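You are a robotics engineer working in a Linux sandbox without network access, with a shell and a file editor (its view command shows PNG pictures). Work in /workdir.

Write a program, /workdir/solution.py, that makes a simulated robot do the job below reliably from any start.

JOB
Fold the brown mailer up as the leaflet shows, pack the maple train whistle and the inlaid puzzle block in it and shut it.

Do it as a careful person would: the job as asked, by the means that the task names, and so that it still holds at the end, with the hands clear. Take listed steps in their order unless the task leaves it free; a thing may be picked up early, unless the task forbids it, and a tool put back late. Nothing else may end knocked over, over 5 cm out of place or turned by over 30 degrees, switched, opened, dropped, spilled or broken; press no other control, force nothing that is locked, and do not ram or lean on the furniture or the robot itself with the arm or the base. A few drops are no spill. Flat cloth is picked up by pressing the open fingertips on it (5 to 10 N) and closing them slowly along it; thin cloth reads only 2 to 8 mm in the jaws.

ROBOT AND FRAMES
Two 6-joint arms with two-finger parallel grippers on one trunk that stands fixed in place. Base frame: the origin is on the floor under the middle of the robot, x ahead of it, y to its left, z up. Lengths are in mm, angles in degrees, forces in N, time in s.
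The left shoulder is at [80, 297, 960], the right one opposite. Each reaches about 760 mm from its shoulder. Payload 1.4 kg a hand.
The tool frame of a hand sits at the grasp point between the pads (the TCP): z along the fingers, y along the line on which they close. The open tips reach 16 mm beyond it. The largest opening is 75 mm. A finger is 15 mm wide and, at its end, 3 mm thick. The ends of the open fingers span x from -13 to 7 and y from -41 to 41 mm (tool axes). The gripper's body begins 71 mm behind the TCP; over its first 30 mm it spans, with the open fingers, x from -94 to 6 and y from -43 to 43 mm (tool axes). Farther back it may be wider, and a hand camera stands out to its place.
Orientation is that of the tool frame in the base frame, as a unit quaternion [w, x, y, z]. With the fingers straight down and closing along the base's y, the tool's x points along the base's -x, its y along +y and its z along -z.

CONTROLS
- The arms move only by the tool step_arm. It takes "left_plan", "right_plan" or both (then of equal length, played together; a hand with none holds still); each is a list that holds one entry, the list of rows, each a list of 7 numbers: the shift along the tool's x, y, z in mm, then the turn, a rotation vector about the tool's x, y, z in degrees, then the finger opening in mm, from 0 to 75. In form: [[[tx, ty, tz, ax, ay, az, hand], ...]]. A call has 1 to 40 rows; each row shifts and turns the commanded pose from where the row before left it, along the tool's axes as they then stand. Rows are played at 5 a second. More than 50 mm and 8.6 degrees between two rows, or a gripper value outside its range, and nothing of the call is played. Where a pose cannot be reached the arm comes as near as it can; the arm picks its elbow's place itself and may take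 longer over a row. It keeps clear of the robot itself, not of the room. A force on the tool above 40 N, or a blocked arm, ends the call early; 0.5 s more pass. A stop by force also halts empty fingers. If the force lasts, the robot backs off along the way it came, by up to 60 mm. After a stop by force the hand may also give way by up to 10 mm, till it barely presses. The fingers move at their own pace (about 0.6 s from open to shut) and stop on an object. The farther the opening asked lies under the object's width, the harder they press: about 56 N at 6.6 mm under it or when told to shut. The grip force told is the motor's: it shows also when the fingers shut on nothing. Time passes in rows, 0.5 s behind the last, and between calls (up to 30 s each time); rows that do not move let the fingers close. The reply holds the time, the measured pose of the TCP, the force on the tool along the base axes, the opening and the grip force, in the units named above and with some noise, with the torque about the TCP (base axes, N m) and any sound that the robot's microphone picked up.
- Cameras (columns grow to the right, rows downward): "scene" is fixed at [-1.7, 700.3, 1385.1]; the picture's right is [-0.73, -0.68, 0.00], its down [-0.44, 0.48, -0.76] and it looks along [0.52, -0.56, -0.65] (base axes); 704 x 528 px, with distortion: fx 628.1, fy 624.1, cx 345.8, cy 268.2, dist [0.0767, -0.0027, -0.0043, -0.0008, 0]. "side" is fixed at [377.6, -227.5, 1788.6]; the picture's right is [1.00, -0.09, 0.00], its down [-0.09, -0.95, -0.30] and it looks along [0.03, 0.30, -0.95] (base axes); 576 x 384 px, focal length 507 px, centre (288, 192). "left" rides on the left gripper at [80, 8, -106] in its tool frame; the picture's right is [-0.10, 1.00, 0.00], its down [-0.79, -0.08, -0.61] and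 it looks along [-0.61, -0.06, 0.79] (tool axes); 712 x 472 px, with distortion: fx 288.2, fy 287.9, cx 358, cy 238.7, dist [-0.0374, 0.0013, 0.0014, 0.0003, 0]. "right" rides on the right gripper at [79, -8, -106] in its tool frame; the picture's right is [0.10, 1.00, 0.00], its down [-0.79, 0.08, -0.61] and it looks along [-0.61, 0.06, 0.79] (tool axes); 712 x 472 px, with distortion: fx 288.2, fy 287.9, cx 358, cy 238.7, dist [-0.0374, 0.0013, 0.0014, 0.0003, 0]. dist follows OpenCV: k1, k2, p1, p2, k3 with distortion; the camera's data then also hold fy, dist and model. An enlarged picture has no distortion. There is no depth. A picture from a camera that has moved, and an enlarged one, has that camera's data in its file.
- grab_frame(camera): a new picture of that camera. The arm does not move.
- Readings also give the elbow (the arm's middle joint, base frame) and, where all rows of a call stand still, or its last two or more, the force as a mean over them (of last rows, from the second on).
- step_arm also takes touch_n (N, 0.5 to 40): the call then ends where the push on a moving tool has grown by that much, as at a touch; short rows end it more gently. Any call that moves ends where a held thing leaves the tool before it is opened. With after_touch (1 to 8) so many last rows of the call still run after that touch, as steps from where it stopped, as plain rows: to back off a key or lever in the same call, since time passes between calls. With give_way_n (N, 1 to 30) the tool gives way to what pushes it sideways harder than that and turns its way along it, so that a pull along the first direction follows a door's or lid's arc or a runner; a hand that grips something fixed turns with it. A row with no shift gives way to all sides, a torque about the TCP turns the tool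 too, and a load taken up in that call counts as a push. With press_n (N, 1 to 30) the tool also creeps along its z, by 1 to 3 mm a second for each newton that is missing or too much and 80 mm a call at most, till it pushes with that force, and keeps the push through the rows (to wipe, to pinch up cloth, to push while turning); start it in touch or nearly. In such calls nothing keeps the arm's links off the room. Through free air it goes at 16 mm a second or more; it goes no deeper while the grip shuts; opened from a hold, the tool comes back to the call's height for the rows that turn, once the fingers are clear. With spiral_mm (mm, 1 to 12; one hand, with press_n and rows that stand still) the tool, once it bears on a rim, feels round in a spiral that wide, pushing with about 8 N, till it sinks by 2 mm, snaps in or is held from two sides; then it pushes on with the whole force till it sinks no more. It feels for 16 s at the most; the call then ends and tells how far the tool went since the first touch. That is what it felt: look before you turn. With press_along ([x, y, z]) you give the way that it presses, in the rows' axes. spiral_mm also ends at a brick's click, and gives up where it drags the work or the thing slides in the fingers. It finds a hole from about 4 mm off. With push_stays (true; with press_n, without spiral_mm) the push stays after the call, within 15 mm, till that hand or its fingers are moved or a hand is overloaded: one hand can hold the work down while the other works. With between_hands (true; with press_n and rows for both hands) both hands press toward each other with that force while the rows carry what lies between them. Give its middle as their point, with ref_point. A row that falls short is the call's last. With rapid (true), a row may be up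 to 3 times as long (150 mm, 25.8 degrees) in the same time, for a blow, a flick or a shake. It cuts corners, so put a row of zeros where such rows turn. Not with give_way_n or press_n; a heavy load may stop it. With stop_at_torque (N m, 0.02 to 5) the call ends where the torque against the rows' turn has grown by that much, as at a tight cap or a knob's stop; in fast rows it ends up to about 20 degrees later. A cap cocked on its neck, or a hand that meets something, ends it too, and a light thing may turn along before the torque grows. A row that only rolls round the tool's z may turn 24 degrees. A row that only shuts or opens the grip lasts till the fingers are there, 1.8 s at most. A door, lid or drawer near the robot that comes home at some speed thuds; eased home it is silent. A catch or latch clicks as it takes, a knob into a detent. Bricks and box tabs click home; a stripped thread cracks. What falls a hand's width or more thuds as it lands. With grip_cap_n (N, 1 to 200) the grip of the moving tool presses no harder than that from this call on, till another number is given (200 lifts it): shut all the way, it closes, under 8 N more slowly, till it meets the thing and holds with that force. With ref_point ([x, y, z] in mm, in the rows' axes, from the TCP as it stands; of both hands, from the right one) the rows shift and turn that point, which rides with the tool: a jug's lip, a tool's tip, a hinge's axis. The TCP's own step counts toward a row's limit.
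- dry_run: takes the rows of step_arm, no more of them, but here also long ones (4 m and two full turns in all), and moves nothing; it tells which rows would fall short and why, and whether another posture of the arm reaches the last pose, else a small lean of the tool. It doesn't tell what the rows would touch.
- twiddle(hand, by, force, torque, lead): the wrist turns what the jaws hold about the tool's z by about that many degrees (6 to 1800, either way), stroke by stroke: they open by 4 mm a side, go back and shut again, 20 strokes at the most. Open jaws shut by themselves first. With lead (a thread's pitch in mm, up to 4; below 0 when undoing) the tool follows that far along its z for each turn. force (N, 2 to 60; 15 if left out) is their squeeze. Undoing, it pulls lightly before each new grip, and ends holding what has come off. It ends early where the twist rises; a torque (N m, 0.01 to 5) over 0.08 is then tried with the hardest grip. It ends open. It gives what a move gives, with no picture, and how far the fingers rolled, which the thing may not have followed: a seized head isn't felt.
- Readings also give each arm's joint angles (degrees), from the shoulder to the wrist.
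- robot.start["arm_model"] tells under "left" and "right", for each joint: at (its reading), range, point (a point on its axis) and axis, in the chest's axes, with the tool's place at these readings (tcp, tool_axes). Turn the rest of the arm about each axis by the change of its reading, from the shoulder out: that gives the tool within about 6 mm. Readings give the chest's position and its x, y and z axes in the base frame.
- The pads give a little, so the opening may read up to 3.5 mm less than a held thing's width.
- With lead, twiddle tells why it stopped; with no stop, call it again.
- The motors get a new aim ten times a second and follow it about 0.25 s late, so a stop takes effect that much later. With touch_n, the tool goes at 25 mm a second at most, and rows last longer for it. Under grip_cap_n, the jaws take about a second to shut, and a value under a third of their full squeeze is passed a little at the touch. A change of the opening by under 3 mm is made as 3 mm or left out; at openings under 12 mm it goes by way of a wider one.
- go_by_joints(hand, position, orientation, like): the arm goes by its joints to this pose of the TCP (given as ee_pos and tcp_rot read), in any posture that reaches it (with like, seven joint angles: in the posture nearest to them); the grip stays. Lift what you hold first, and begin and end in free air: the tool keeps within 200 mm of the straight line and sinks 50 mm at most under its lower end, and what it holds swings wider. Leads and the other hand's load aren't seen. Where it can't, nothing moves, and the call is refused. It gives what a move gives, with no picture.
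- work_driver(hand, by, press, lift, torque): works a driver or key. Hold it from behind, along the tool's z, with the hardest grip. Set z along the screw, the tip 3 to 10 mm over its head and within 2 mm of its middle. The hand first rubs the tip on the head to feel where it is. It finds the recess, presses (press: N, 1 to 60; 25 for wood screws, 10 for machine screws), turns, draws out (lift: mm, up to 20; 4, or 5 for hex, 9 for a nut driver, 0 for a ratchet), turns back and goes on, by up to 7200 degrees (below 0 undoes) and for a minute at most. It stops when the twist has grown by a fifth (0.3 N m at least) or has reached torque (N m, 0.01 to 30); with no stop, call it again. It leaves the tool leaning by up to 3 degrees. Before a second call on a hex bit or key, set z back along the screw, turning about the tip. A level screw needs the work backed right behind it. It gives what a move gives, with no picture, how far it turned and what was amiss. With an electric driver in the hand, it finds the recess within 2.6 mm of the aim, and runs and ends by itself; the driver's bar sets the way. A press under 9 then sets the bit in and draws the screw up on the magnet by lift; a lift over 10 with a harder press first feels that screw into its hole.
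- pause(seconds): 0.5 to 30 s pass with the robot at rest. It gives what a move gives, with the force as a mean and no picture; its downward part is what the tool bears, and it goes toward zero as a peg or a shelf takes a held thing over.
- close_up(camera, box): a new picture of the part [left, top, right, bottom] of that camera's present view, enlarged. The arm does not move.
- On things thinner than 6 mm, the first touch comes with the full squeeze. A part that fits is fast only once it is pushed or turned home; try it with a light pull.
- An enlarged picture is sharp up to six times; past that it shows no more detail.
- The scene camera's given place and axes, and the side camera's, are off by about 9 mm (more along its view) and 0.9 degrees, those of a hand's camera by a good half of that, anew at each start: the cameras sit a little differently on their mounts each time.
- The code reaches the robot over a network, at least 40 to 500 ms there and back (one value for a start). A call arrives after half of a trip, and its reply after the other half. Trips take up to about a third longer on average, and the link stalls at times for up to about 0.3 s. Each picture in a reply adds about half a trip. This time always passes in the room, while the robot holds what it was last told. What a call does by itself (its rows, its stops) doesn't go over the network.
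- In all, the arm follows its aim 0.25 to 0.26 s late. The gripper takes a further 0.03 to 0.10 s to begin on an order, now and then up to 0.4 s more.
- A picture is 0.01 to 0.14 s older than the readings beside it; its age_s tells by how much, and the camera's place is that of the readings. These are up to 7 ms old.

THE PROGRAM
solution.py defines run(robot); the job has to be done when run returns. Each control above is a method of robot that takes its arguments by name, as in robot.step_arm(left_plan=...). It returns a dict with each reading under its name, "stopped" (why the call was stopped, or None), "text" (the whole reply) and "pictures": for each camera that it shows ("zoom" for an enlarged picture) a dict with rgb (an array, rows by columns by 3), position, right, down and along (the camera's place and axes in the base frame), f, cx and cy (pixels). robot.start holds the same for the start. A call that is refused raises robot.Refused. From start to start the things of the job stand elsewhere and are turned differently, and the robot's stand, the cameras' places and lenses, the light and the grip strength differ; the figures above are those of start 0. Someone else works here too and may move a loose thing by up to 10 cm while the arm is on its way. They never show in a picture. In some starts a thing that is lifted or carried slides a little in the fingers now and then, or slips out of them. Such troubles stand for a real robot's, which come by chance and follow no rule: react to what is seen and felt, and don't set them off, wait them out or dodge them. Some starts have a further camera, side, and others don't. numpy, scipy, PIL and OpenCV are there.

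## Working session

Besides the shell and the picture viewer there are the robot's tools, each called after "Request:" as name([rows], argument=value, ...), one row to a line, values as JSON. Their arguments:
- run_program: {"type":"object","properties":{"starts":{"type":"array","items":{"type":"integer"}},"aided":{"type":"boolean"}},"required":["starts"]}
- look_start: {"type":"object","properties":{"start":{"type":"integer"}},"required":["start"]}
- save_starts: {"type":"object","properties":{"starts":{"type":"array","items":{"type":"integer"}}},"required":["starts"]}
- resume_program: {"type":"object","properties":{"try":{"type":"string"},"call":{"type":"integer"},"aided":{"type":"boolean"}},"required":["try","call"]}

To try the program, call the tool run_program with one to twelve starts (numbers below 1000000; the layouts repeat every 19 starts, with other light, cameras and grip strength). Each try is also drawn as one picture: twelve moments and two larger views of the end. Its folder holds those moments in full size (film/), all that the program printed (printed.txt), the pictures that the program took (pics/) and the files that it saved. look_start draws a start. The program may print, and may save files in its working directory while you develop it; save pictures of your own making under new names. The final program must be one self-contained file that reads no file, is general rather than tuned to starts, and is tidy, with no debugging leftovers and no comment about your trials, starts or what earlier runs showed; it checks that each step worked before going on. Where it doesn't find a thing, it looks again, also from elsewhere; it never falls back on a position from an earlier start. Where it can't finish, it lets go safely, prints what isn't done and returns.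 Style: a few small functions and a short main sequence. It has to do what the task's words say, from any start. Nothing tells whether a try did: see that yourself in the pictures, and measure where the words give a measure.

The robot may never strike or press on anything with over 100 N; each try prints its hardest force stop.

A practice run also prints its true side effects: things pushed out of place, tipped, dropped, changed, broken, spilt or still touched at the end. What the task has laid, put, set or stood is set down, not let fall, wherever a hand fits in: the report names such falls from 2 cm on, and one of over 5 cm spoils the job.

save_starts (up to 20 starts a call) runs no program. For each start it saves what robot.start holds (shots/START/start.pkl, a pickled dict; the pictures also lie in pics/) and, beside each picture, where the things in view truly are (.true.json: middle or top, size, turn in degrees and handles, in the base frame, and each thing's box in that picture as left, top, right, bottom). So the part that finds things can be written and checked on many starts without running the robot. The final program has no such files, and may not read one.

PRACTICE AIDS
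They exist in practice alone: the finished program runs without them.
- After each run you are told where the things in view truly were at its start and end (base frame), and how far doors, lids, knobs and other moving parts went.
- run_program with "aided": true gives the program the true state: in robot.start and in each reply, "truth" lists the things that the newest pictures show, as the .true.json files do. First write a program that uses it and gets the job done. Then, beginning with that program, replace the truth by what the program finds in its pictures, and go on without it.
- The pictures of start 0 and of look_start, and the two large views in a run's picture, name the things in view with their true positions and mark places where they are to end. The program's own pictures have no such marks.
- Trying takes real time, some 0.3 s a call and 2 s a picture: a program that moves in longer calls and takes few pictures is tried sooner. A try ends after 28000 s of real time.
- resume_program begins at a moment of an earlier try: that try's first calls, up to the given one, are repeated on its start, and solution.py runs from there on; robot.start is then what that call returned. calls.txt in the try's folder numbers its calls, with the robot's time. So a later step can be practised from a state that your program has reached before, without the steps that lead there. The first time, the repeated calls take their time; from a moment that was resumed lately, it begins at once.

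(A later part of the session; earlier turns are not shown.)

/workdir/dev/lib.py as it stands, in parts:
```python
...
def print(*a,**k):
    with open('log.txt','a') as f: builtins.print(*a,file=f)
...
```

View /workdir/runs/094_start9511/film.png

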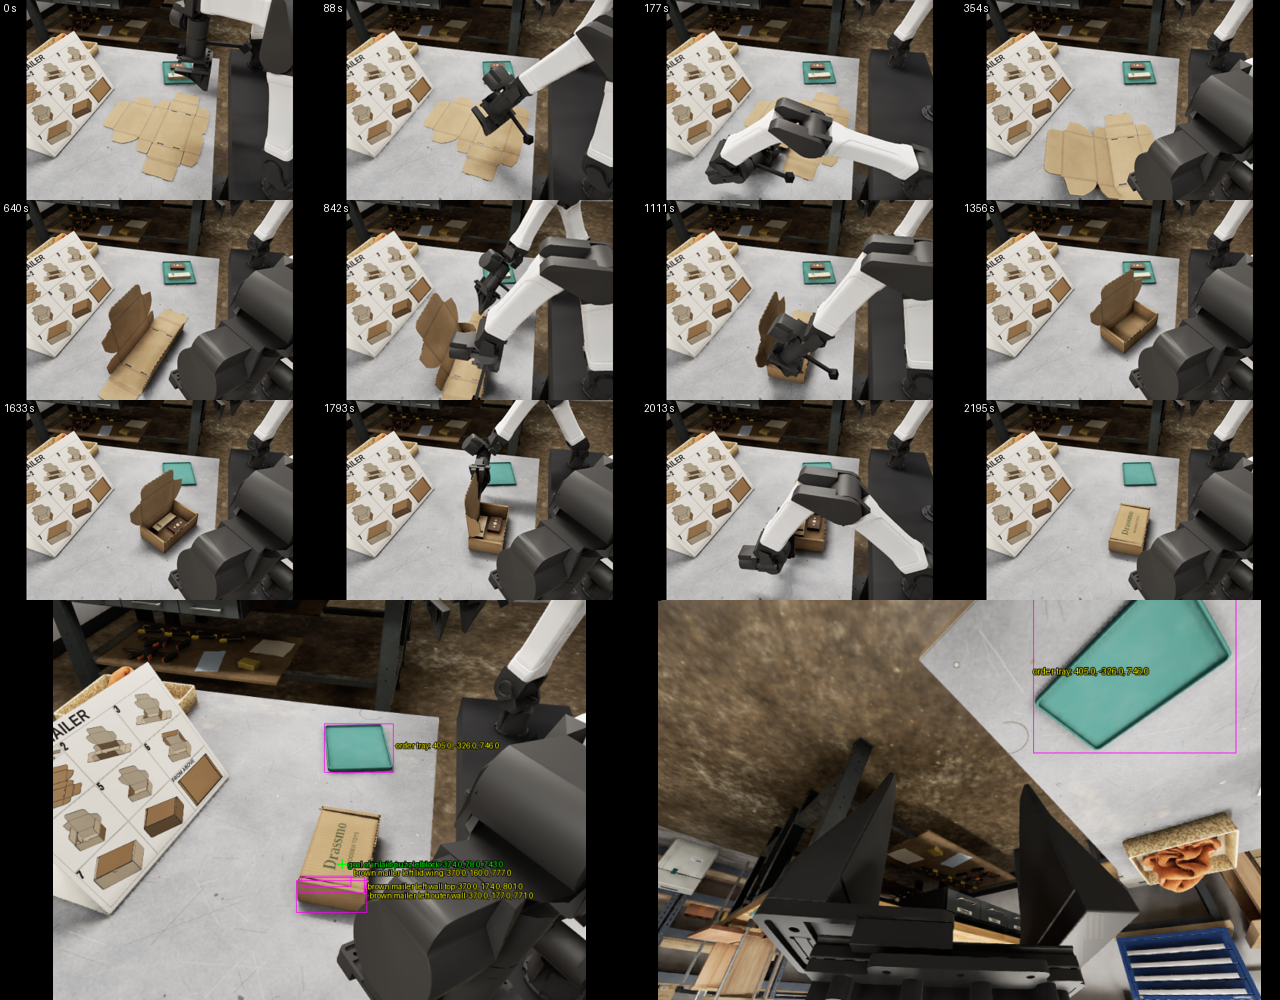

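```bash
cd /workdir; python3 - <<'EOF'
import cv2,glob,numpy as np
def box(f):
    im=cv2.imread(f); h=cv2.cvtColor(im,cv2.COLOR_BGR2HSV)
    m=((h[...,0]>72)&(h[...,0]<95)&(h[...,1]>90)&(h[...,2]>70)).astype(np.uint8)
    n,l,s,c=cv2.connectedComponentsWithStats(m)
    if n<2: return None
    k=1+s[1:,4].argmax(); x,y,w,hh,a=s[k]; return x,y,x+w,y+hh,a
fs=sorted(glob.glob('runs/094_start9511/pics/*_scene.png'))
for f in fs: print(f.split('/')[-1],box(f))
ims=[cv2.resize(cv2.imread(f'runs/094_start9511/pics/{n}_right.png'),(474,314)) for n in (496,500,506,526,530,538)]
cv2.imwrite('my/pick9511.png',np.vstack([np.hstack(ims[:3]),np.hstack(ims[3:])]))
EOF
```

```text
000_scene.png (np.int32(360), np.int32(162), np.int32(441), np.int32(221), np.int32(1289))
049_scene.png (np.int32(360), np.int32(161), np.int32(447), np.int32(221), np.int32(2005))
075_scene.png (np.int32(360), np.int32(161), np.int32(446), np.int32(221), np.int32(2048))
099_scene.png (np.int32(360), np.int32(162), np.int32(447), np.int32(220), np.int32(2044))
125_scene.png (np.int32(360), np.int32(161), np.int32(446), np.int32(221), np.int32(2034))
144_scene.png (np.int32(360), np.int32(162), np.int32(447), np.int32(221), np.int32(2011))
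167_scene.png (np.int32(360), np.int32(161), np.int32(447), np.int32(221), np.int32(1982))
187_scene.png (np.int32(360), np.int32(161), np.int32(447), np.int32(221), np.int32(2007))
205_scene.png (np.int32(360), np.int32(162), np.int32(447), np.int32(221), np.int32(2011))
226_scene.png (np.int32(360), np.int32(162), np.int32(447), np.int32(221), np.int32(1992))
246_scene.png (np.int32(360), np.int32(162), np.int32(446), np.int32(221), np.int32(2030))
258_scene.png (np.int32(360), np.int32(161), np.int32(447), np.int32(221), np.int32(2053))
272_scene.png (np.int32(360), np.int32(161), np.int32(447), np.int32(221), np.int32(2027))
287_scene.png (np.int32(360), np.int32(161), np.int32(446), np.int32(221), np.int32(2014))
297_scene.png (np.int32(360), np.int32(161), np.int32(447), np.int32(221), np.int32(2032))
309_scene.png (np.int32(360), np.int32(162), np.int32(427), np.int32(213), np.int32(673))
323_scene.png (np.int32(360), np.int32(162), np.int32(427), np.int32(212), np.int32(706))
338_scene.png (np.int32(360), np.int32(162), np.int32(426), np.int32(212), np.int32(661))
379_scene.png (np.int32(360), np.int32(161), np.int32(446), np.int32(221), np.int32(2049))
390_scene.png (np.int32(360), np.int32(162), np.int32(446), np.int32(221), np.int32(2043))
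396_scene.png (np.int32(360), np.int32(161), np.int32(446), np.int32(221), np.int32(2004))
429_scene.png (np.int32(360), np.int32(161), np.int32(446), np.int32(221), np.int32(2000))
448_scene.png (np.int32(360), np.int32(161), np.int32(447), np.int32(219), np.int32(1324))
472_scene.png (np.int32(360), np.int32(161), np.int32(447), np.int32(219), np.int32(1316))
494_scene.png (np.int32(360), np.int32(162), np.int32(447), np.int32(219), np.int32(1332))
524_scene.png (np.int32(360), np.int32(163), np.int32(447), np.int32(220), np.int32(1660))
555_scene.png (np.int32(360), np.int32(164), np.int32(447), np.int32(222), np.int32(2329))
572_scene.png (np.int32(360), np.int32(164), np.int32(447), np.int32(225), np.int32(3642))
584_scene.png (np.int32(372), np.int32(165), np.int32(447), np.int32(224), np.int32(2964))
602_scene.png (np.int32(373), np.int32(165), np.int32(447), np.int32(224), np.int32(2945))
624_scene.png (np.int32(360), np.int32(164), np.int32(438), np.int32(182), np.int32(766))
641_scene.png (np.int32(360), np.int32(164), np.int32(437), np.int32(182), np.int32(701))
659_scene.png (np.int32(360), np.int32(164), np.int32(437), np.int32(181), np.int32(641))
683_scene.png (np.int32(366), np.int32(165), np.int32(447), np.int32(224), np.int32(3474))
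735_scene.png (np.int32(360), np.int32(164), np.int32(447), np.int32(224), np.int32(3776))
```

View /workdir/my/pick9511.png

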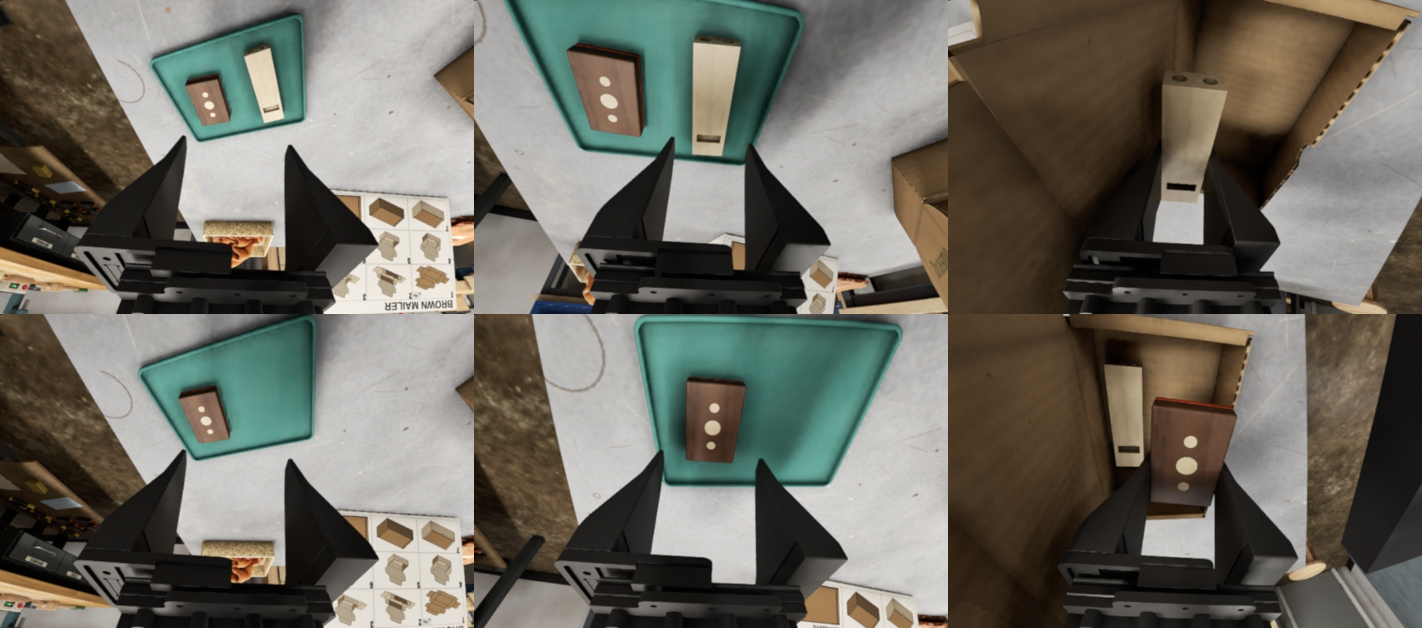

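Request:
run_program(starts=[9502,9504,9507,9510,9515,9517,9518,9524,9532,9530,9522,9536])

```text
start 9502: the program ran to its end; ended at 2251 s after 693 calls; force stops 0; side effects: none; picture: runs/095_start9502/film.png
truly, at the start (base frame, mm): brown mailer middle [371.0, 273.0, 741.0], turned -82.0 degrees; maple train whistle middle [478.0, -200.0, 752.0], turned -73.0 degrees; brown mailer inside top [375.0, 273.0, 743.0], turned -82.0 degrees; inlaid puzzle block middle [562.0, -179.0, 752.0], turned -80.0 degrees; brown mailer front wall middle [283.0, 261.0, 741.0], turned to 0.0 degrees (shut 90.0, open 0.0); brown mailer right front ear middle [301.0, 141.0, 741.0], turned to -0.0 degrees (shut 90.0, open 0.0); brown mailer right outer wall middle [388.0, 146.0, 741.0], turned to -0.0 degrees (shut 90.0, open 0.0); brown mailer right wall top middle [393.0, 114.0, 741.0], turned to 0.0 degrees (shut 90.0, open 0.0); brown mailer back wall middle [459.0, 285.0, 741.0], turned to -0.0 degrees (shut 90.0, open 0.0); brown mailer left front ear middle [268.0, 381.0, 741.0], turned to -0.0 degrees (shut 90.0, open 0.0); brown mailer right inner wall middle [397.0, 82.0, 741.0], turned to 0.0 degrees (shut 90.0, open 0.0); brown mailer right back ear middle [474.0, 165.0, 741.0], turned to 0.0 degrees (shut 90.0, open 0.0); brown mailer left outer wall middle [353.0, 400.0, 741.0], turned to -0.0 degrees (shut 90.0, open 0.0); brown mailer left wall top middle [349.0, 432.0, 741.0], turned to 0.0 degrees (shut 90.0, open 0.0); brown mailer left back ear middle [441.0, 405.0, 741.0], turned to 0.0 degrees (shut 90.0, open 0.0); brown mailer left inner wall middle [344.0, 464.0, 741.0], turned to 0.0 degrees (shut 90.0, open 0.0)
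truly, at the end (base frame, mm): brown mailer middle [374.0, 77.0, 741.0], turned -91.0 degrees; maple train whistle middle [408.0, 72.0, 751.0], turned -93.0 degrees; brown mailer inside top [378.0, 77.0, 743.0], turned -91.0 degrees; inlaid puzzle block middle [356.0, 51.0, 751.0], turned -90.0 degrees; brown mailer left wall top middle [376.0, 173.0, 801.0], turned to 89.3 degrees (shut 90.0, open 0.0); brown mailer left front ear middle [343.0, 173.0, 770.0], turned to 89.5 degrees (shut 90.0, open 0.0); brown mailer left outer wall middle [376.0, 176.0, 771.0], turned to 89.5 degrees (shut 90.0, open 0.0); brown mailer left inner wall middle [376.0, 169.0, 772.0], turned to 90.0 degrees (shut 90.0, open 0.0); brown mailer left lid wing middle [376.0, 159.0, 777.0], turned to 103.2 degrees (shut 90.0, open 0.0); brown mailer left back ear middle [408.0, 172.0, 769.0], turned to 89.5 degrees (shut 90.0, open 0.0)
truly, parts that move: brown mailer front wall turns from 90 (shut) to 0 (open) degrees: 0 at the start, -1.2 to 137.7 on the way, 89.1 at the end; brown mailer right front ear turns from 90 (shut) to 0 (open) degrees: -0 at the start, -4.3 to 160.3 on the way, 89.5 at the end; brown mailer right outer wall turns from 90 (shut) to 0 (open) degrees: -0 at the start, -0.3 to 90.5 on the way, 89.5 at the end; brown mailer right wall top turns from 90 (shut) to 0 (open) degrees: 0 at the start, 0 to 93.9 on the way, 91.9 at the end; brown mailer back wall turns from 90 (shut) to 0 (open) degrees: -0 at the start, -0.1 to 146.8 on the way, 91.3 at the end; brown mailer left front ear turns from 90 (shut) to 0 (open) degrees: -0 at the start, -34.2 to 157.7 on the way, 89.5 at the end; brown mailer right inner wall turns from 90 (shut) to 0 (open) degrees: 0 at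 the start, 0 to 109.9 on the way, 87.4 at the end; brown mailer right back ear turns from 90 (shut) to 0 (open) degrees: 0 at the start, -25.7 to 155.2 on the way, 89.5 at the end
The mailer is folded, packed and shut.

start 9504: the program ran to its end; ended at 2761 s after 770 calls; force stops 0; side effects: none; picture: runs/095_start9504/film.png
truly, at the start (base frame, mm): brown mailer middle [332.0, 276.0, 741.0], turned -74.0 degrees; maple train whistle middle [468.0, -176.0, 752.0], turned -11.0 degrees; brown mailer inside top [336.0, 277.0, 743.0], turned -74.0 degrees; inlaid puzzle block middle [489.0, -92.0, 752.0], turned -18.0 degrees; brown mailer back wall middle [418.0, 300.0, 741.0], turned to -0.0 degrees (shut 90.0, open 0.0); brown mailer left back ear middle [383.0, 416.0, 741.0], turned to 0.0 degrees (shut 90.0, open 0.0); brown mailer left outer wall middle [297.0, 399.0, 741.0], turned to -0.0 degrees (shut 90.0, open 0.0); brown mailer lid middle [501.0, 324.0, 741.0], turned to -0.0 degrees (shut 90.0, open 0.0); brown mailer left wall top middle [288.0, 430.0, 741.0], turned to 0.0 degrees (shut 90.0, open 0.0); brown mailer left lid wing middle [472.0, 429.0, 741.0], turned to 0.0 degrees (shut 90.0, open 0.0); brown mailer front wall middle [248.0, 251.0, 741.0], turned to 0.0 degrees (shut 90.0, open 0.0); brown mailer left front ear middle [215.0, 368.0, 741.0], turned to -0.0 degrees (shut 90.0, open 0.0); brown mailer left inner wall middle [279.0, 461.0, 741.0], turned to 0.0 degrees (shut 90.0, open 0.0); brown mailer right back ear middle [450.0, 184.0, 741.0], turned to 0.0 degrees (shut 90.0, open 0.0); brown mailer right outer wall middle [368.0, 153.0, 741.0], turned to -0.0 degrees (shut 90.0, open 0.0);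 brown mailer right lid wing middle [532.0, 220.0, 741.0], turned to 0.0 degrees (shut 90.0, open 0.0)
truly, at the end (base frame, mm): brown mailer middle [397.0, 115.0, 741.0], turned -90.0 degrees; maple train whistle middle [429.0, 115.0, 751.0], turned 91.0 degrees; brown mailer inside top [401.0, 115.0, 743.0], turned -90.0 degrees; inlaid puzzle block middle [382.0, 91.0, 751.0], turned 89.0 degrees; brown mailer left wall top middle [397.0, 211.0, 801.0], turned to 89.3 degrees (shut 90.0, open 0.0); brown mailer left front ear middle [363.0, 211.0, 770.0], turned to 89.5 degrees (shut 90.0, open 0.0); brown mailer left outer wall middle [397.0, 214.0, 771.0], turned to 89.5 degrees (shut 90.0, open 0.0); brown mailer left inner wall middle [397.0, 207.0, 772.0], turned to 90.1 degrees (shut 90.0, open 0.0); brown mailer left lid wing middle [397.0, 197.0, 777.0], turned to 103.2 degrees (shut 90.0, open 0.0); brown mailer left back ear middle [429.0, 211.0, 769.0], turned to 89.5 degrees (shut 90.0, open 0.0); brown mailer front wall middle [337.0, 115.0, 771.0], turned to 89.1 degrees (shut 90.0, open 0.0); brown mailer tuck flap middle [340.0, 115.0, 770.0], turned to 88.6 degrees (shut 90.0, open 0.0); brown mailer lid middle [397.0, 115.0, 798.0], turned to 91.0 degrees (shut 90.0, open 0.0)
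truly, parts that move: brown mailer back wall turns from 90 (shut) to 0 (open) degrees: -0 at the start, -0 to 146.6 on the way, 91.3 at the end; brown mailer left back ear turns from 90 (shut) to 0 (open) degrees: 0 at the start, -26.3 to 152.2 on the way, 89.5 at the end; brown mailer left outer wall turns from 90 (shut) to 0 (open) degrees: -0 at the start, -0 to 90.5 on the way, 89.5 at the end; brown mailer lid turns from 90 (shut) to 0 (open) degrees: -0 at the start, -0.2 to 91 on the way, 91 at the end; brown mailer left wall top turns from 90 (shut) to 0 (open) degrees: 0 at the start, 0 to 91.3 on the way, 89.3 at the end; brown mailer left lid wing turns from 90 (shut) to 0 (open) degrees: 0 at the start, -1.2 to 172 on the way, 103.2 at the end; brown mailer front wall turns from 90 (shut) to 0 (open) degrees: 0 at the start, -0.6 to 137.4 on the way, 89.1 at the end; brown mailer left front ear turns from 90 (shut) to 0 (open) degrees: -0 at the start, -34.6 to 151.6 on the way, 89.5 at the end
The mailer is folded, packed and shut.

start 9507: the program ran to its end; ended at 2223 s after 683 calls; force stops 0; side effects: none; picture: runs/095_start9507/film.png
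truly, at the start (base frame, mm): brown mailer middle [264.0, 111.0, 741.0], turned -87.0 degrees; maple train whistle middle [251.0, -220.0, 752.0], turned -139.0 degrees; brown mailer inside top [268.0, 112.0, 743.0], turned -87.0 degrees; inlaid puzzle block middle [305.0, -288.0, 752.0], turned -146.0 degrees; order tray middle [279.0, -255.0, 746.0], turned -142.0 degrees; brown mailer left inner wall middle [255.0, 304.0, 741.0], turned to 0.0 degrees (shut 90.0, open 0.0); brown mailer left wall top middle [256.0, 272.0, 741.0], turned to 0.0 degrees (shut 90.0, open 0.0); brown mailer right inner wall middle [272.0, -81.0, 741.0], turned to 0.0 degrees (shut 90.0, open 0.0); brown mailer right wall top middle [271.0, -49.0, 741.0], turned to 0.0 degrees (shut 90.0, open 0.0); brown mailer left outer wall middle [258.0, 239.0, 741.0], turned to -0.0 degrees (shut 90.0, open 0.0); brown mailer left back ear middle [345.0, 236.0, 741.0], turned to 0.0 degrees (shut 90.0, open 0.0); brown mailer right outer wall middle [269.0, -16.0, 741.0], turned to -0.0 degrees (shut 90.0, open 0.0); brown mailer right back ear middle [356.0, -6.0, 741.0], turned to 0.0 degrees (shut 90.0, open 0.0); brown mailer left front ear middle [171.0, 228.0, 741.0], turned to -0.0 degrees (shut 90.0, open 0.0); brown mailer left lid wing middle [435.0, 228.0, 741.0], turned to 0.0 degrees (shut 90.0, open 0.0); brown mailer right front ear middle [182.0, -13.0, 741.0], turned to -0.0 degrees (shut 90.0, open 0.0)
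truly, at the end (base frame, mm): brown mailer middle [354.0, 71.0, 741.0], turned -90.0 degrees; maple train whistle middle [393.0, 64.0, 751.0], turned -90.0 degrees; brown mailer inside top [358.0, 71.0, 743.0], turned -90.0 degrees; inlaid puzzle block middle [340.0, 42.0, 751.0], turned -90.0 degrees; order tray middle [279.0, -255.0, 746.0], turned -142.0 degrees; brown mailer left wall top middle [354.0, 166.0, 801.0], turned to 88.5 degrees (shut 90.0, open 0.0); brown mailer left front ear middle [321.0, 166.0, 770.0], turned to 89.5 degrees (shut 90.0, open 0.0); brown mailer left outer wall middle [354.0, 169.0, 771.0], turned to 89.5 degrees (shut 90.0, open 0.0); brown mailer left inner wall middle [354.0, 162.0, 772.0], turned to 90.8 degrees (shut 90.0, open 0.0); brown mailer left lid wing middle [355.0, 153.0, 777.0], turned to 103.2 degrees (shut 90.0, open 0.0); brown mailer left back ear middle [387.0, 166.0, 769.0], turned to 89.5 degrees (shut 90.0, open 0.0)
truly, parts that move: brown mailer left inner wall turns from 90 (shut) to 0 (open) degrees: 0 at the start, -0.1 to 110.7 on the way, 90.8 at the end; brown mailer left wall top turns from 90 (shut) to 0 (open) degrees: 0 at the start, -0.1 to 90.4 on the way, 88.5 at the end; brown mailer right inner wall turns from 90 (shut) to 0 (open) degrees: 0 at the start, 0 to 111.2 on the way, 87.5 at the end; brown mailer right wall top turns from 90 (shut) to 0 (open) degrees: 0 at the start, 0 to 93.9 on the way, 91.8 at the end; brown mailer left outer wall turns from 90 (shut) to 0 (open) degrees: -0 at the start, -0 to 90.5 on the way, 89.5 at the end; brown mailer left back ear turns from 90 (shut) to 0 (open) degrees: 0 at the start, -31.3 to 151.2 on the way, 89.5 at the end; brown mailer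 right outer wall turns from 90 (shut) to 0 (open) degrees: -0 at the start, -0.4 to 90.5 on the way, 89.5 at the end; brown mailer right back ear turns from 90 (shut) to 0 (open) degrees: 0 at the start, -26.6 to 151.3 on the way, 89.5 at the end
The mailer is folded, packed and shut.

start 9510: the program ran to its end; ended at 2346 s after 704 calls; force stops 0; side effects: none; picture: runs/095_start9510/film.png
truly, at the start (base frame, mm): brown mailer middle [467.0, 205.0, 741.0], turned -58.0 degrees; maple train whistle middle [543.0, -120.0, 752.0], turned 130.0 degrees; brown mailer inside top [470.0, 207.0, 743.0], turned -58.0 degrees; inlaid puzzle block middle [473.0, -172.0, 752.0], turned 123.0 degrees; brown mailer left front ear middle [328.0, 261.0, 741.0], turned to -0.0 degrees (shut 90.0, open 0.0); brown mailer left outer wall middle [398.0, 313.0, 741.0], turned to -0.0 degrees (shut 90.0, open 0.0); brown mailer front wall middle [392.0, 158.0, 741.0], turned to 0.0 degrees (shut 90.0, open 0.0); brown mailer left wall top middle [381.0, 341.0, 741.0], turned to 0.0 degrees (shut 90.0, open 0.0); brown mailer left inner wall middle [363.0, 368.0, 741.0], turned to 0.0 degrees (shut 90.0, open 0.0); brown mailer left back ear middle [476.0, 354.0, 741.0], turned to 0.0 degrees (shut 90.0, open 0.0); brown mailer back wall middle [542.0, 252.0, 741.0], turned to -0.0 degrees (shut 90.0, open 0.0); brown mailer right front ear middle [457.0, 56.0, 741.0], turned to -0.0 degrees (shut 90.0, open 0.0); brown mailer right outer wall middle [535.0, 97.0, 741.0], turned to -0.0 degrees (shut 90.0, open 0.0); brown mailer left lid wing middle [558.0, 391.0, 741.0], turned to 0.0 degrees (shut 90.0, open 0.0); brown mailer right wall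 top middle [552.0, 69.0, 741.0], turned to 0.0 degrees (shut 90.0, open 0.0); brown mailer lid middle [615.0, 299.0, 741.0], turned to -0.0 degrees (shut 90.0, open 0.0)
truly, at the end (base frame, mm): brown mailer middle [380.0, 72.0, 741.0], turned -89.0 degrees; maple train whistle middle [414.0, 64.0, 751.0], turned 93.0 degrees; brown mailer inside top [384.0, 72.0, 743.0], turned -89.0 degrees; inlaid puzzle block middle [364.0, 49.0, 751.0], turned 93.0 degrees; brown mailer left wall top middle [379.0, 167.0, 801.0], turned to 88.5 degrees (shut 90.0, open 0.0); brown mailer left front ear middle [345.0, 167.0, 770.0], turned to 89.5 degrees (shut 90.0, open 0.0); brown mailer left outer wall middle [379.0, 171.0, 771.0], turned to 89.5 degrees (shut 90.0, open 0.0); brown mailer left inner wall middle [379.0, 164.0, 772.0], turned to 90.8 degrees (shut 90.0, open 0.0); brown mailer left lid wing middle [379.0, 154.0, 777.0], turned to 103.2 degrees (shut 90.0, open 0.0); brown mailer left back ear middle [411.0, 168.0, 769.0], turned to 89.5 degrees (shut 90.0, open 0.0)
truly, parts that move: brown mailer left front ear turns from 90 (shut) to 0 (open) degrees: -0 at the start, -34.6 to 156 on the way, 89.5 at the end; brown mailer left outer wall turns from 90 (shut) to 0 (open) degrees: -0 at the start, -0.1 to 90.5 on the way, 89.5 at the end; brown mailer front wall turns from 90 (shut) to 0 (open) degrees: 0 at the start, -0.6 to 138.1 on the way, 89.2 at the end; brown mailer left wall top turns from 90 (shut) to 0 (open) degrees: 0 at the start, 0 to 90.4 on the way, 88.5 at the end; brown mailer left inner wall turns from 90 (shut) to 0 (open) degrees: 0 at the start, 0 to 110.3 on the way, 90.8 at the end; brown mailer left back ear turns from 90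 (shut) to 0 (open) degrees: 0 at the start, -32.9 to 151.9 on the way, 89.5 at the end; brown mailer back wall turns from 90 (shut) to 0 (open) degrees: -0 at the start, -0.6 to 146.8 on the way, 91.2 at the end; brown mailer right front ear turns from 90 (shut) to 0 (open) degrees: -0 at the start, -4.9 to 161.9 on the way, 89.5 at the end
The mailer is folded, packed and shut.

start 9515: the program ran to its end; ended at 2299 s after 671 calls; force stops 0; side effects: none; picture: runs/095_start9515/film.png
truly, at the start (base frame, mm): brown mailer middle [418.0, 30.0, 741.0], turned -86.0 degrees; maple train whistle middle [463.0, -294.0, 752.0], turned 124.0 degrees; brown mailer inside top [422.0, 31.0, 743.0], turned -86.0 degrees; inlaid puzzle block middle [389.0, -339.0, 752.0], turned 117.0 degrees; order tray middle [425.0, -318.0, 746.0], turned 121.0 degrees; brown mailer right inner wall middle [431.0, -162.0, 741.0], turned to 0.0 degrees (shut 90.0, open 0.0); brown mailer right front ear middle [339.0, -96.0, 741.0], turned to -0.0 degrees (shut 90.0, open 0.0); brown mailer right wall top middle [429.0, -130.0, 741.0], turned to 0.0 degrees (shut 90.0, open 0.0); brown mailer right outer wall middle [427.0, -97.0, 741.0], turned to -0.0 degrees (shut 90.0, open 0.0); brown mailer left inner wall middle [405.0, 223.0, 741.0], turned to 0.0 degrees (shut 90.0, open 0.0); brown mailer right back ear middle [513.0, -84.0, 741.0], turned to 0.0 degrees (shut 90.0, open 0.0); brown mailer front wall middle [330.0, 24.0, 741.0], turned to 0.0 degrees (shut 90.0, open 0.0); brown mailer left wall top middle [407.0, 191.0, 741.0], turned to 0.0 degrees (shut 90.0, open 0.0); brown mailer left front ear middle [323.0, 145.0, 741.0], turned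 to -0.0 degrees (shut 90.0, open 0.0); brown mailer left outer wall middle [409.0, 158.0, 741.0], turned to -0.0 degrees (shut 90.0, open 0.0); brown mailer back wall middle [507.0, 37.0, 741.0], turned to -0.0 degrees (shut 90.0, open 0.0)
truly, at the end (base frame, mm): brown mailer middle [375.0, 64.0, 741.0], turned -98.0 degrees; brown mailer inside top [379.0, 64.0, 743.0], turned -98.0 degrees; order tray middle [420.0, -321.0, 746.0], turned 122.0 degrees; brown mailer left wall top middle [388.0, 159.0, 801.0], turned to 89.2 degrees (shut 90.0, open 0.0); brown mailer left front ear middle [355.0, 163.0, 770.0], turned to 89.5 degrees (shut 90.0, open 0.0); brown mailer left outer wall middle [388.0, 162.0, 771.0], turned to 89.5 degrees (shut 90.0, open 0.0); brown mailer left inner wall middle [387.0, 155.0, 772.0], turned to 90.2 degrees (shut 90.0, open 0.0); brown mailer left lid wing middle [386.0, 146.0, 777.0], turned to 103.2 degrees (shut 90.0, open 0.0)
truly, parts that move: brown mailer right inner wall turns from 90 (shut) to 0 (open) degrees: 0 at the start, 0 to 107.8 on the way, 87.4 at the end; brown mailer right front ear turns from 90 (shut) to 0 (open) degrees: -0 at the start, -2.7 to 158.3 on the way, 89.5 at the end; brown mailer right wall top turns from 90 (shut) to 0 (open) degrees: 0 at the start, 0 to 94 on the way, 91.9 at the end; brown mailer right outer wall turns from 90 (shut) to 0 (open) degrees: -0 at the start, -0.3 to 90.4 on the way, 89.5 at the end; brown mailer left inner wall turns from 90 (shut) to 0 (open) degrees: 0 at the start, 0 to 109.4 on the way, 90.2 at the end; brown mailer right back ear turns from 90 (shut) to 0 (open) degrees: 0 at the start, -27.2 to 152.6 on the way, 89.5 at the end; brown mailer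 front wall turns from 90 (shut) to 0 (open) degrees: 0 at the start, -0.8 to 136.6 on the way, 89.4 at the end; brown mailer left wall top turns from 90 (shut) to 0 (open) degrees: 0 at the start, 0 to 91.2 on the way, 89.2 at the end
The mailer is folded, packed and shut.

start 9517: the program ran to its end; ended at 2534 s after 771 calls; force stops 0; side effects: none; picture: runs/095_start9517/film.png
truly, at the start (base frame, mm): brown mailer middle [472.0, 242.0, 741.0], turned -129.0 degrees; maple train whistle middle [500.0, -187.0, 752.0], turned -30.0 degrees; brown mailer inside top [475.0, 239.0, 743.0], turned -129.0 degrees; inlaid puzzle block middle [547.0, -114.0, 752.0], turned -37.0 degrees; brown mailer front wall middle [404.0, 297.0, 741.0], turned to 0.0 degrees (shut 90.0, open 0.0); brown mailer left front ear middle [481.0, 391.0, 741.0], turned to -0.0 degrees (shut 90.0, open 0.0); brown mailer right front ear middle [328.0, 203.0, 741.0], turned to -0.0 degrees (shut 90.0, open 0.0); order tray middle [524.0, -149.0, 746.0], turned -33.0 degrees; brown mailer left outer wall middle [553.0, 341.0, 741.0], turned to -0.0 degrees (shut 90.0, open 0.0); brown mailer left wall top middle [574.0, 367.0, 741.0], turned to 0.0 degrees (shut 90.0, open 0.0)
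truly, at the end (base frame, mm): brown mailer middle [391.0, 72.0, 741.0], turned -93.0 degrees; maple train whistle middle [426.0, 66.0, 751.0], turned 90.0 degrees; brown mailer inside top [395.0, 71.0, 743.0], turned -93.0 degrees; inlaid puzzle block middle [373.0, 47.0, 751.0], turned 87.0 degrees; brown mailer left wall top middle [396.0, 167.0, 801.0], turned to 88.1 degrees (shut 90.0, open 0.0); brown mailer left front ear middle [363.0, 168.0, 770.0], turned to 89.5 degrees (shut 90.0, open 0.0); brown mailer left outer wall middle [396.0, 170.0, 771.0], turned to 89.5 degrees (shut 90.0, open 0.0); brown mailer left inner wall middle [396.0, 163.0, 772.0], turned to 91.2 degrees (shut 90.0, open 0.0); brown mailer left lid wing middle [395.0, 153.0, 777.0], turned to 103.2 degrees (shut 90.0, open 0.0); brown mailer left back ear middle [428.0, 165.0, 769.0], turned to 89.5 degrees (shut 90.0, open 0.0)
truly, parts that move: brown mailer front wall turns from 90 (shut) to 0 (open) degrees: 0 at the start, -0.8 to 137 on the way, 89.1 at the end; brown mailer left front ear turns from 90 (shut) to 0 (open) degrees: -0 at the start, -29.8 to 156.9 on the way, 89.5 at the end; brown mailer right front ear turns from 90 (shut) to 0 (open) degrees: -0 at the start, -3.3 to 160.9 on the way, 89.5 at the end; brown mailer left outer wall turns from 90 (shut) to 0 (open) degrees: -0 at the start, -0 to 90.4 on the way, 89.5 at the end; brown mailer left wall top turns from 90 (shut) to 0 (open) degrees: 0 at the start, 0 to 90.2 on the way, 88.1 at the end; brown mailer right outer wall turns from 90 (shut) to 0 (open) degrees: -0 at the start, -0.4 to 90.5 on the way, 89.5 at the end; brown mailer right wall top turns from 90 (shut) to 0 (open) degrees: 0 at the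 start, 0 to 93.8 on the way, 91.8 at the end; brown mailer right inner wall turns from 90 (shut) to 0 (open) degrees: 0 at the start, 0 to 110.7 on the way, 87.5 at the end
The mailer is folded, packed and shut.

start 9518: the program ran to its end; ended at 2261 s after 689 calls; force stops 0; side effects: none; picture: runs/095_start9518/film.png
truly, at the start (base frame, mm): brown mailer middle [276.0, 164.0, 741.0], turned -64.0 degrees; maple train whistle middle [346.0, -246.0, 752.0], turned -117.0 degrees; brown mailer inside top [279.0, 166.0, 743.0], turned -64.0 degrees; inlaid puzzle block middle [421.0, -289.0, 752.0], turned -124.0 degrees; brown mailer back wall middle [355.0, 204.0, 741.0], turned to -0.0 degrees (shut 90.0, open 0.0); brown mailer right outer wall middle [332.0, 50.0, 741.0], turned to -0.0 degrees (shut 90.0, open 0.0); brown mailer front wall middle [196.0, 125.0, 741.0], turned to 0.0 degrees (shut 90.0, open 0.0); brown mailer right back ear middle [407.0, 94.0, 741.0], turned to 0.0 degrees (shut 90.0, open 0.0); brown mailer right wall top middle [347.0, 20.0, 741.0], turned to 0.0 degrees (shut 90.0, open 0.0); brown mailer right front ear middle [251.0, 17.0, 741.0], turned to -0.0 degrees (shut 90.0, open 0.0); brown mailer right inner wall middle [361.0, -9.0, 741.0], turned to 0.0 degrees (shut 90.0, open 0.0); brown mailer left outer wall middle [219.0, 279.0, 741.0], turned to -0.0 degrees (shut 90.0, open 0.0); brown mailer lid middle [433.0, 242.0, 741.0], turned to -0.0 degrees (shut 90.0, open 0.0); brown mailer left back ear middle [300.0, 312.0, 741.0], turned to 0.0 degrees (shut 90.0, open 0.0); order tray middle [385.0, -268.0, 746.0], turned -120.0 degrees; brown mailer right lid wing middle [482.0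, 145.0, 741.0], turned to 0.0 degrees (shut 90.0, open 0.0)
truly, at the end (base frame, mm): brown mailer middle [345.0, 74.0, 741.0], turned -95.0 degrees; maple train whistle middle [379.0, 63.0, 751.0], turned -93.0 degrees; brown mailer inside top [349.0, 73.0, 743.0], turned -95.0 degrees; inlaid puzzle block middle [323.0, 48.0, 751.0], turned -95.0 degrees; order tray middle [383.0, -267.0, 746.0], turned -120.0 degrees; brown mailer left wall top middle [353.0, 169.0, 801.0], turned to 88.2 degrees (shut 90.0, open 0.0); brown mailer left front ear middle [320.0, 171.0, 770.0], turned to 89.5 degrees (shut 90.0, open 0.0); brown mailer left outer wall middle [353.0, 172.0, 771.0], turned to 89.5 degrees (shut 90.0, open 0.0); brown mailer left inner wall middle [353.0, 165.0, 772.0], turned to 91.1 degrees (shut 90.0, open 0.0); brown mailer left lid wing middle [352.0, 155.0, 777.0], turned to 103.2 degrees (shut 90.0, open 0.0); brown mailer left back ear middle [385.0, 166.0, 769.0], turned to 89.5 degrees (shut 90.0, open 0.0)
truly, parts that move: brown mailer back wall turns from 90 (shut) to 0 (open) degrees: -0 at the start, -0.5 to 146.9 on the way, 91.2 at the end; brown mailer right outer wall turns from 90 (shut) to 0 (open) degrees: -0 at the start, -0.2 to 90.5 on the way, 89.5 at the end; brown mailer front wall turns from 90 (shut) to 0 (open) degrees: 0 at the start, -1.3 to 137.6 on the way, 89.2 at the end; brown mailer right back ear turns from 90 (shut) to 0 (open) degrees: 0 at the start, -26 to 154.2 on the way, 89.5 at the end; brown mailer right wall top turns from 90 (shut) to 0 (open) degrees: 0 at the start, 0 to 94 on the way, 91.9 at the end; brown mailer right front ear turns from 90 (shut) to 0 (open) degrees: -0 at the start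, -4.1 to 161.6 on the way, 89.5 at the end; brown mailer right inner wall turns from 90 (shut) to 0 (open) degrees: 0 at the start, 0 to 110.5 on the way, 87.4 at the end; brown mailer left outer wall turns from 90 (shut) to 0 (open) degrees: -0 at the start, -0 to 90.5 on the way, 89.5 at the end
The mailer is folded, packed and shut.

start 9524: the program ran to its end; ended at 2324 s after 702 calls; force stops 0; side effects: none; picture: runs/095_start9524/film.png
truly, at the start (base frame, mm): brown mailer middle [389.0, 175.0, 741.0], turned -127.0 degrees; maple train whistle middle [487.0, -255.0, 752.0], turned -12.0 degrees; brown mailer inside top [392.0, 173.0, 743.0], turned -127.0 degrees; inlaid puzzle block middle [510.0, -171.0, 752.0], turned -19.0 degrees; brown mailer front wall middle [319.0, 228.0, 741.0], turned to 0.0 degrees (shut 90.0, open 0.0); brown mailer left outer wall middle [466.0, 277.0, 741.0], turned to -0.0 degrees (shut 90.0, open 0.0); brown mailer left front ear middle [392.0, 324.0, 741.0], turned to -0.0 degrees (shut 90.0, open 0.0); brown mailer back wall middle [460.0, 122.0, 741.0], turned to -0.0 degrees (shut 90.0, open 0.0); brown mailer left wall top middle [486.0, 303.0, 741.0], turned to 0.0 degrees (shut 90.0, open 0.0); brown mailer right front ear middle [246.0, 131.0, 741.0], turned to -0.0 degrees (shut 90.0, open 0.0); brown mailer left back ear middle [532.0, 219.0, 741.0], turned to 0.0 degrees (shut 90.0, open 0.0); brown mailer right outer wall middle [312.0, 73.0, 741.0], turned to -0.0 degrees (shut 90.0, open 0.0); brown mailer left inner wall middle [506.0, 329.0, 741.0], turned to 0.0 degrees (shut 90.0, open 0.0); brown mailer right wall top middle [292.0, 47.0, 741.0], turned to 0.0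 degrees (shut 90.0, open 0.0); brown mailer right back ear middle [385.0, 26.0, 741.0], turned to 0.0 degrees (shut 90.0, open 0.0); brown mailer lid middle [529.0, 69.0, 741.0], turned to -0.0 degrees (shut 90.0, open 0.0)
truly, at the end (base frame, mm): brown mailer middle [386.0, 78.0, 741.0], turned -90.0 degrees; maple train whistle middle [420.0, 77.0, 751.0], turned 91.0 degrees; brown mailer inside top [390.0, 78.0, 743.0], turned -90.0 degrees; inlaid puzzle block middle [365.0, 56.0, 751.0], turned 90.0 degrees; brown mailer left wall top middle [385.0, 174.0, 801.0], turned to 89.8 degrees (shut 90.0, open 0.0); brown mailer left front ear middle [352.0, 173.0, 770.0], turned to 89.5 degrees (shut 90.0, open 0.0); brown mailer left outer wall middle [385.0, 177.0, 771.0], turned to 89.5 degrees (shut 90.0, open 0.0); brown mailer left inner wall middle [385.0, 170.0, 772.0], turned to 89.5 degrees (shut 90.0, open 0.0); brown mailer left lid wing middle [385.0, 160.0, 777.0], turned to 103.2 degrees (shut 90.0, open 0.0); brown mailer left back ear middle [417.0, 174.0, 769.0], turned to 89.5 degrees (shut 90.0, open 0.0); order tray middle [499.0, -213.0, 746.0], turned -15.0 degrees
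truly, parts that move: brown mailer front wall turns from 90 (shut) to 0 (open) degrees: 0 at the start, -0.9 to 138.1 on the way, 89.1 at the end; brown mailer left outer wall turns from 90 (shut) to 0 (open) degrees: -0 at the start, -0 to 90.5 on the way, 89.5 at the end; brown mailer left front ear turns from 90 (shut) to 0 (open) degrees: -0 at the start, -35.4 to 155.1 on the way, 89.5 at the end; brown mailer back wall turns from 90 (shut) to 0 (open) degrees: -0 at the start, -0.7 to 146.7 on the way, 91.3 at the end; brown mailer left wall top turns from 90 (shut) to 0 (open) degrees: 0 at the start, 0 to 91.7 on the way, 89.8 at the end; brown mailer right front ear turns from 90 (shut) to 0 (open) degrees: -0 at the start, -4.9 to 160.3 on the way, 89.5 at the end; brown mailer left back ear turns from 90 (shut) to 0 (open) degrees: 0 at the start, -27.5 to 152.7 on the way, 89.5 at the end; brown mailer right outer wall turns from 90 (shut) to 0 (open) degrees: -0 at the start, -0.2 to 90.5 on the way, 89.5 at the end
The mailer is folded, packed and shut.

start 9532: the program ran to its end; ended at 2360 s after 750 calls; force stops 0; side effects: none; picture: runs/095_start9532/film.png
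truly, at the start (base frame, mm): brown mailer middle [299.0, 222.0, 741.0], turned -95.0 degrees; maple train whistle middle [495.0, -179.0, 752.0], turned 46.0 degrees; brown mailer inside top [303.0, 221.0, 743.0], turned -95.0 degrees; inlaid puzzle block middle [436.0, -115.0, 752.0], turned 39.0 degrees; brown mailer back wall middle [387.0, 213.0, 741.0], turned to -0.0 degrees (shut 90.0, open 0.0); brown mailer left back ear middle [397.0, 334.0, 741.0], turned to 0.0 degrees (shut 90.0, open 0.0); brown mailer left outer wall middle [311.0, 349.0, 741.0], turned to -0.0 degrees (shut 90.0, open 0.0); brown mailer lid middle [473.0, 205.0, 741.0], turned to -0.0 degrees (shut 90.0, open 0.0); brown mailer front wall middle [211.0, 230.0, 741.0], turned to -0.0 degrees (shut 90.0, open 0.0); brown mailer left wall top middle [314.0, 382.0, 741.0], turned to 0.0 degrees (shut 90.0, open 0.0); brown mailer left lid wing middle [485.0, 313.0, 741.0], turned to 0.0 degrees (shut 90.0, open 0.0); brown mailer right back ear middle [374.0, 93.0, 741.0], turned to 0.0 degrees (shut 90.0, open 0.0); brown mailer right outer wall middle [287.0, 94.0, 741.0], turned to -0.0 degrees (shut 90.0, open 0.0); brown mailer left front ear middle [223.0, 350.0, 741.0], turned to -0.0 degrees (shut 90.0, open 0.0); brown mailer left inner wall middle [317.0, 414.0, 741.0], turned to 0.0 degrees (shut 90.0, open 0.0); brown mailer right lid wing middle [464.0, 97.0, 741.0], turned to 0.0 degrees (shut 90.0, open 0.0)
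truly, at the end (base frame, mm): brown mailer middle [383.0, 109.0, 741.0], turned -89.0 degrees; maple train whistle middle [417.0, 107.0, 751.0], turned 92.0 degrees; brown mailer inside top [387.0, 109.0, 743.0], turned -89.0 degrees; inlaid puzzle block middle [363.0, 82.0, 751.0], turned 91.0 degrees; brown mailer left wall top middle [381.0, 205.0, 801.0], turned to 88.6 degrees (shut 90.0, open 0.0); brown mailer left front ear middle [348.0, 204.0, 770.0], turned to 89.5 degrees (shut 90.0, open 0.0); brown mailer left outer wall middle [381.0, 208.0, 771.0], turned to 89.5 degrees (shut 90.0, open 0.0); brown mailer left inner wall middle [381.0, 201.0, 772.0], turned to 90.7 degrees (shut 90.0, open 0.0); brown mailer left lid wing middle [381.0, 191.0, 777.0], turned to 103.3 degrees (shut 90.0, open 0.0); brown mailer left back ear middle [413.0, 205.0, 769.0], turned to 89.5 degrees (shut 90.0, open 0.0); brown mailer front wall middle [323.0, 108.0, 771.0], turned to 89.1 degrees (shut 90.0, open 0.0); brown mailer tuck flap middle [326.0, 108.0, 770.0], turned to 88.6 degrees (shut 90.0, open 0.0); brown mailer lid middle [383.0, 109.0, 798.0], turned to 91.0 degrees (shut 90.0, open 0.0)
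truly, parts that move: brown mailer back wall turns from 90 (shut) to 0 (open) degrees: -0 at the start, -0.8 to 147.3 on the way, 91.3 at the end; brown mailer left back ear turns from 90 (shut) to 0 (open) degrees: 0 at the start, -31.1 to 161.4 on the way, 89.5 at the end; brown mailer left outer wall turns from 90 (shut) to 0 (open) degrees: -0 at the start, -0 to 90.5 on the way, 89.5 at the end; brown mailer lid turns from 90 (shut) to 0 (open) degrees: -0 at the start, -3.2 to 91 on the way, 91 at the end; brown mailer front wall turns from 90 (shut) to 0 (open) degrees: -0 at the start, -1.6 to 136.9 on the way, 89.1 at the end; brown mailer left wall top turns from 90 (shut) to 0 (open) degrees: 0 at the start, -0.1 to 90.6 on the way, 88.6 at the end; brown mailer left lid wing turns from 90 (shut) to 0 (open) degrees: 0 at the start, -0.5 to 172 on the way, 103.3 at the end; brown mailer right back ear turns from 90 (shut) to 0 (open) degrees: 0 at the start, -27.3 to 155.6 on the way, 89.5 at the end
The mailer is folded, packed and shut.

start 9530: the program ran to its end; ended at 2359 s after 698 calls; force stops 0; side effects: none; picture: runs/095_start9530/film.png
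truly, at the start (base frame, mm): brown mailer middle [356.0, 51.0, 741.0], turned -96.0 degrees; maple train whistle middle [396.0, -294.0, 752.0], turned -162.0 degrees; brown mailer inside top [360.0, 51.0, 743.0], turned -96.0 degrees; inlaid puzzle block middle [418.0, -378.0, 752.0], turned -169.0 degrees; brown mailer right inner wall middle [335.0, -141.0, 741.0], turned to 0.0 degrees (shut 90.0, open 0.0); brown mailer left inner wall middle [377.0, 243.0, 741.0], turned to 0.0 degrees (shut 90.0, open 0.0); order tray middle [407.0, -337.0, 746.0], turned -165.0 degrees; brown mailer right wall top middle [339.0, -109.0, 741.0], turned to 0.0 degrees (shut 90.0, open 0.0); brown mailer left wall top middle [373.0, 211.0, 741.0], turned to 0.0 degrees (shut 90.0, open 0.0); brown mailer left front ear middle [282.0, 181.0, 741.0], turned to -0.0 degrees (shut 90.0, open 0.0); brown mailer right outer wall middle [342.0, -76.0, 741.0], turned to -0.0 degrees (shut 90.0, open 0.0); brown mailer left outer wall middle [370.0, 178.0, 741.0], turned to -0.0 degrees (shut 90.0, open 0.0); brown mailer right front ear middle [256.0, -60.0, 741.0], turned to -0.0 degrees (shut 90.0, open 0.0); brown mailer right back ear middle [430.0, -79.0, 741.0], turned to 0.0 degrees (shut 90.0, open 0.0); brown mailer left back ear middle [456.0, 162.0, 741.0], turned to 0.0 degrees (shut 90.0, open 0.0); brown mailer right lid wing middle [520.0, -76.0, 741.0], turned to 0.0 degrees (shut 90.0, open 0.0)
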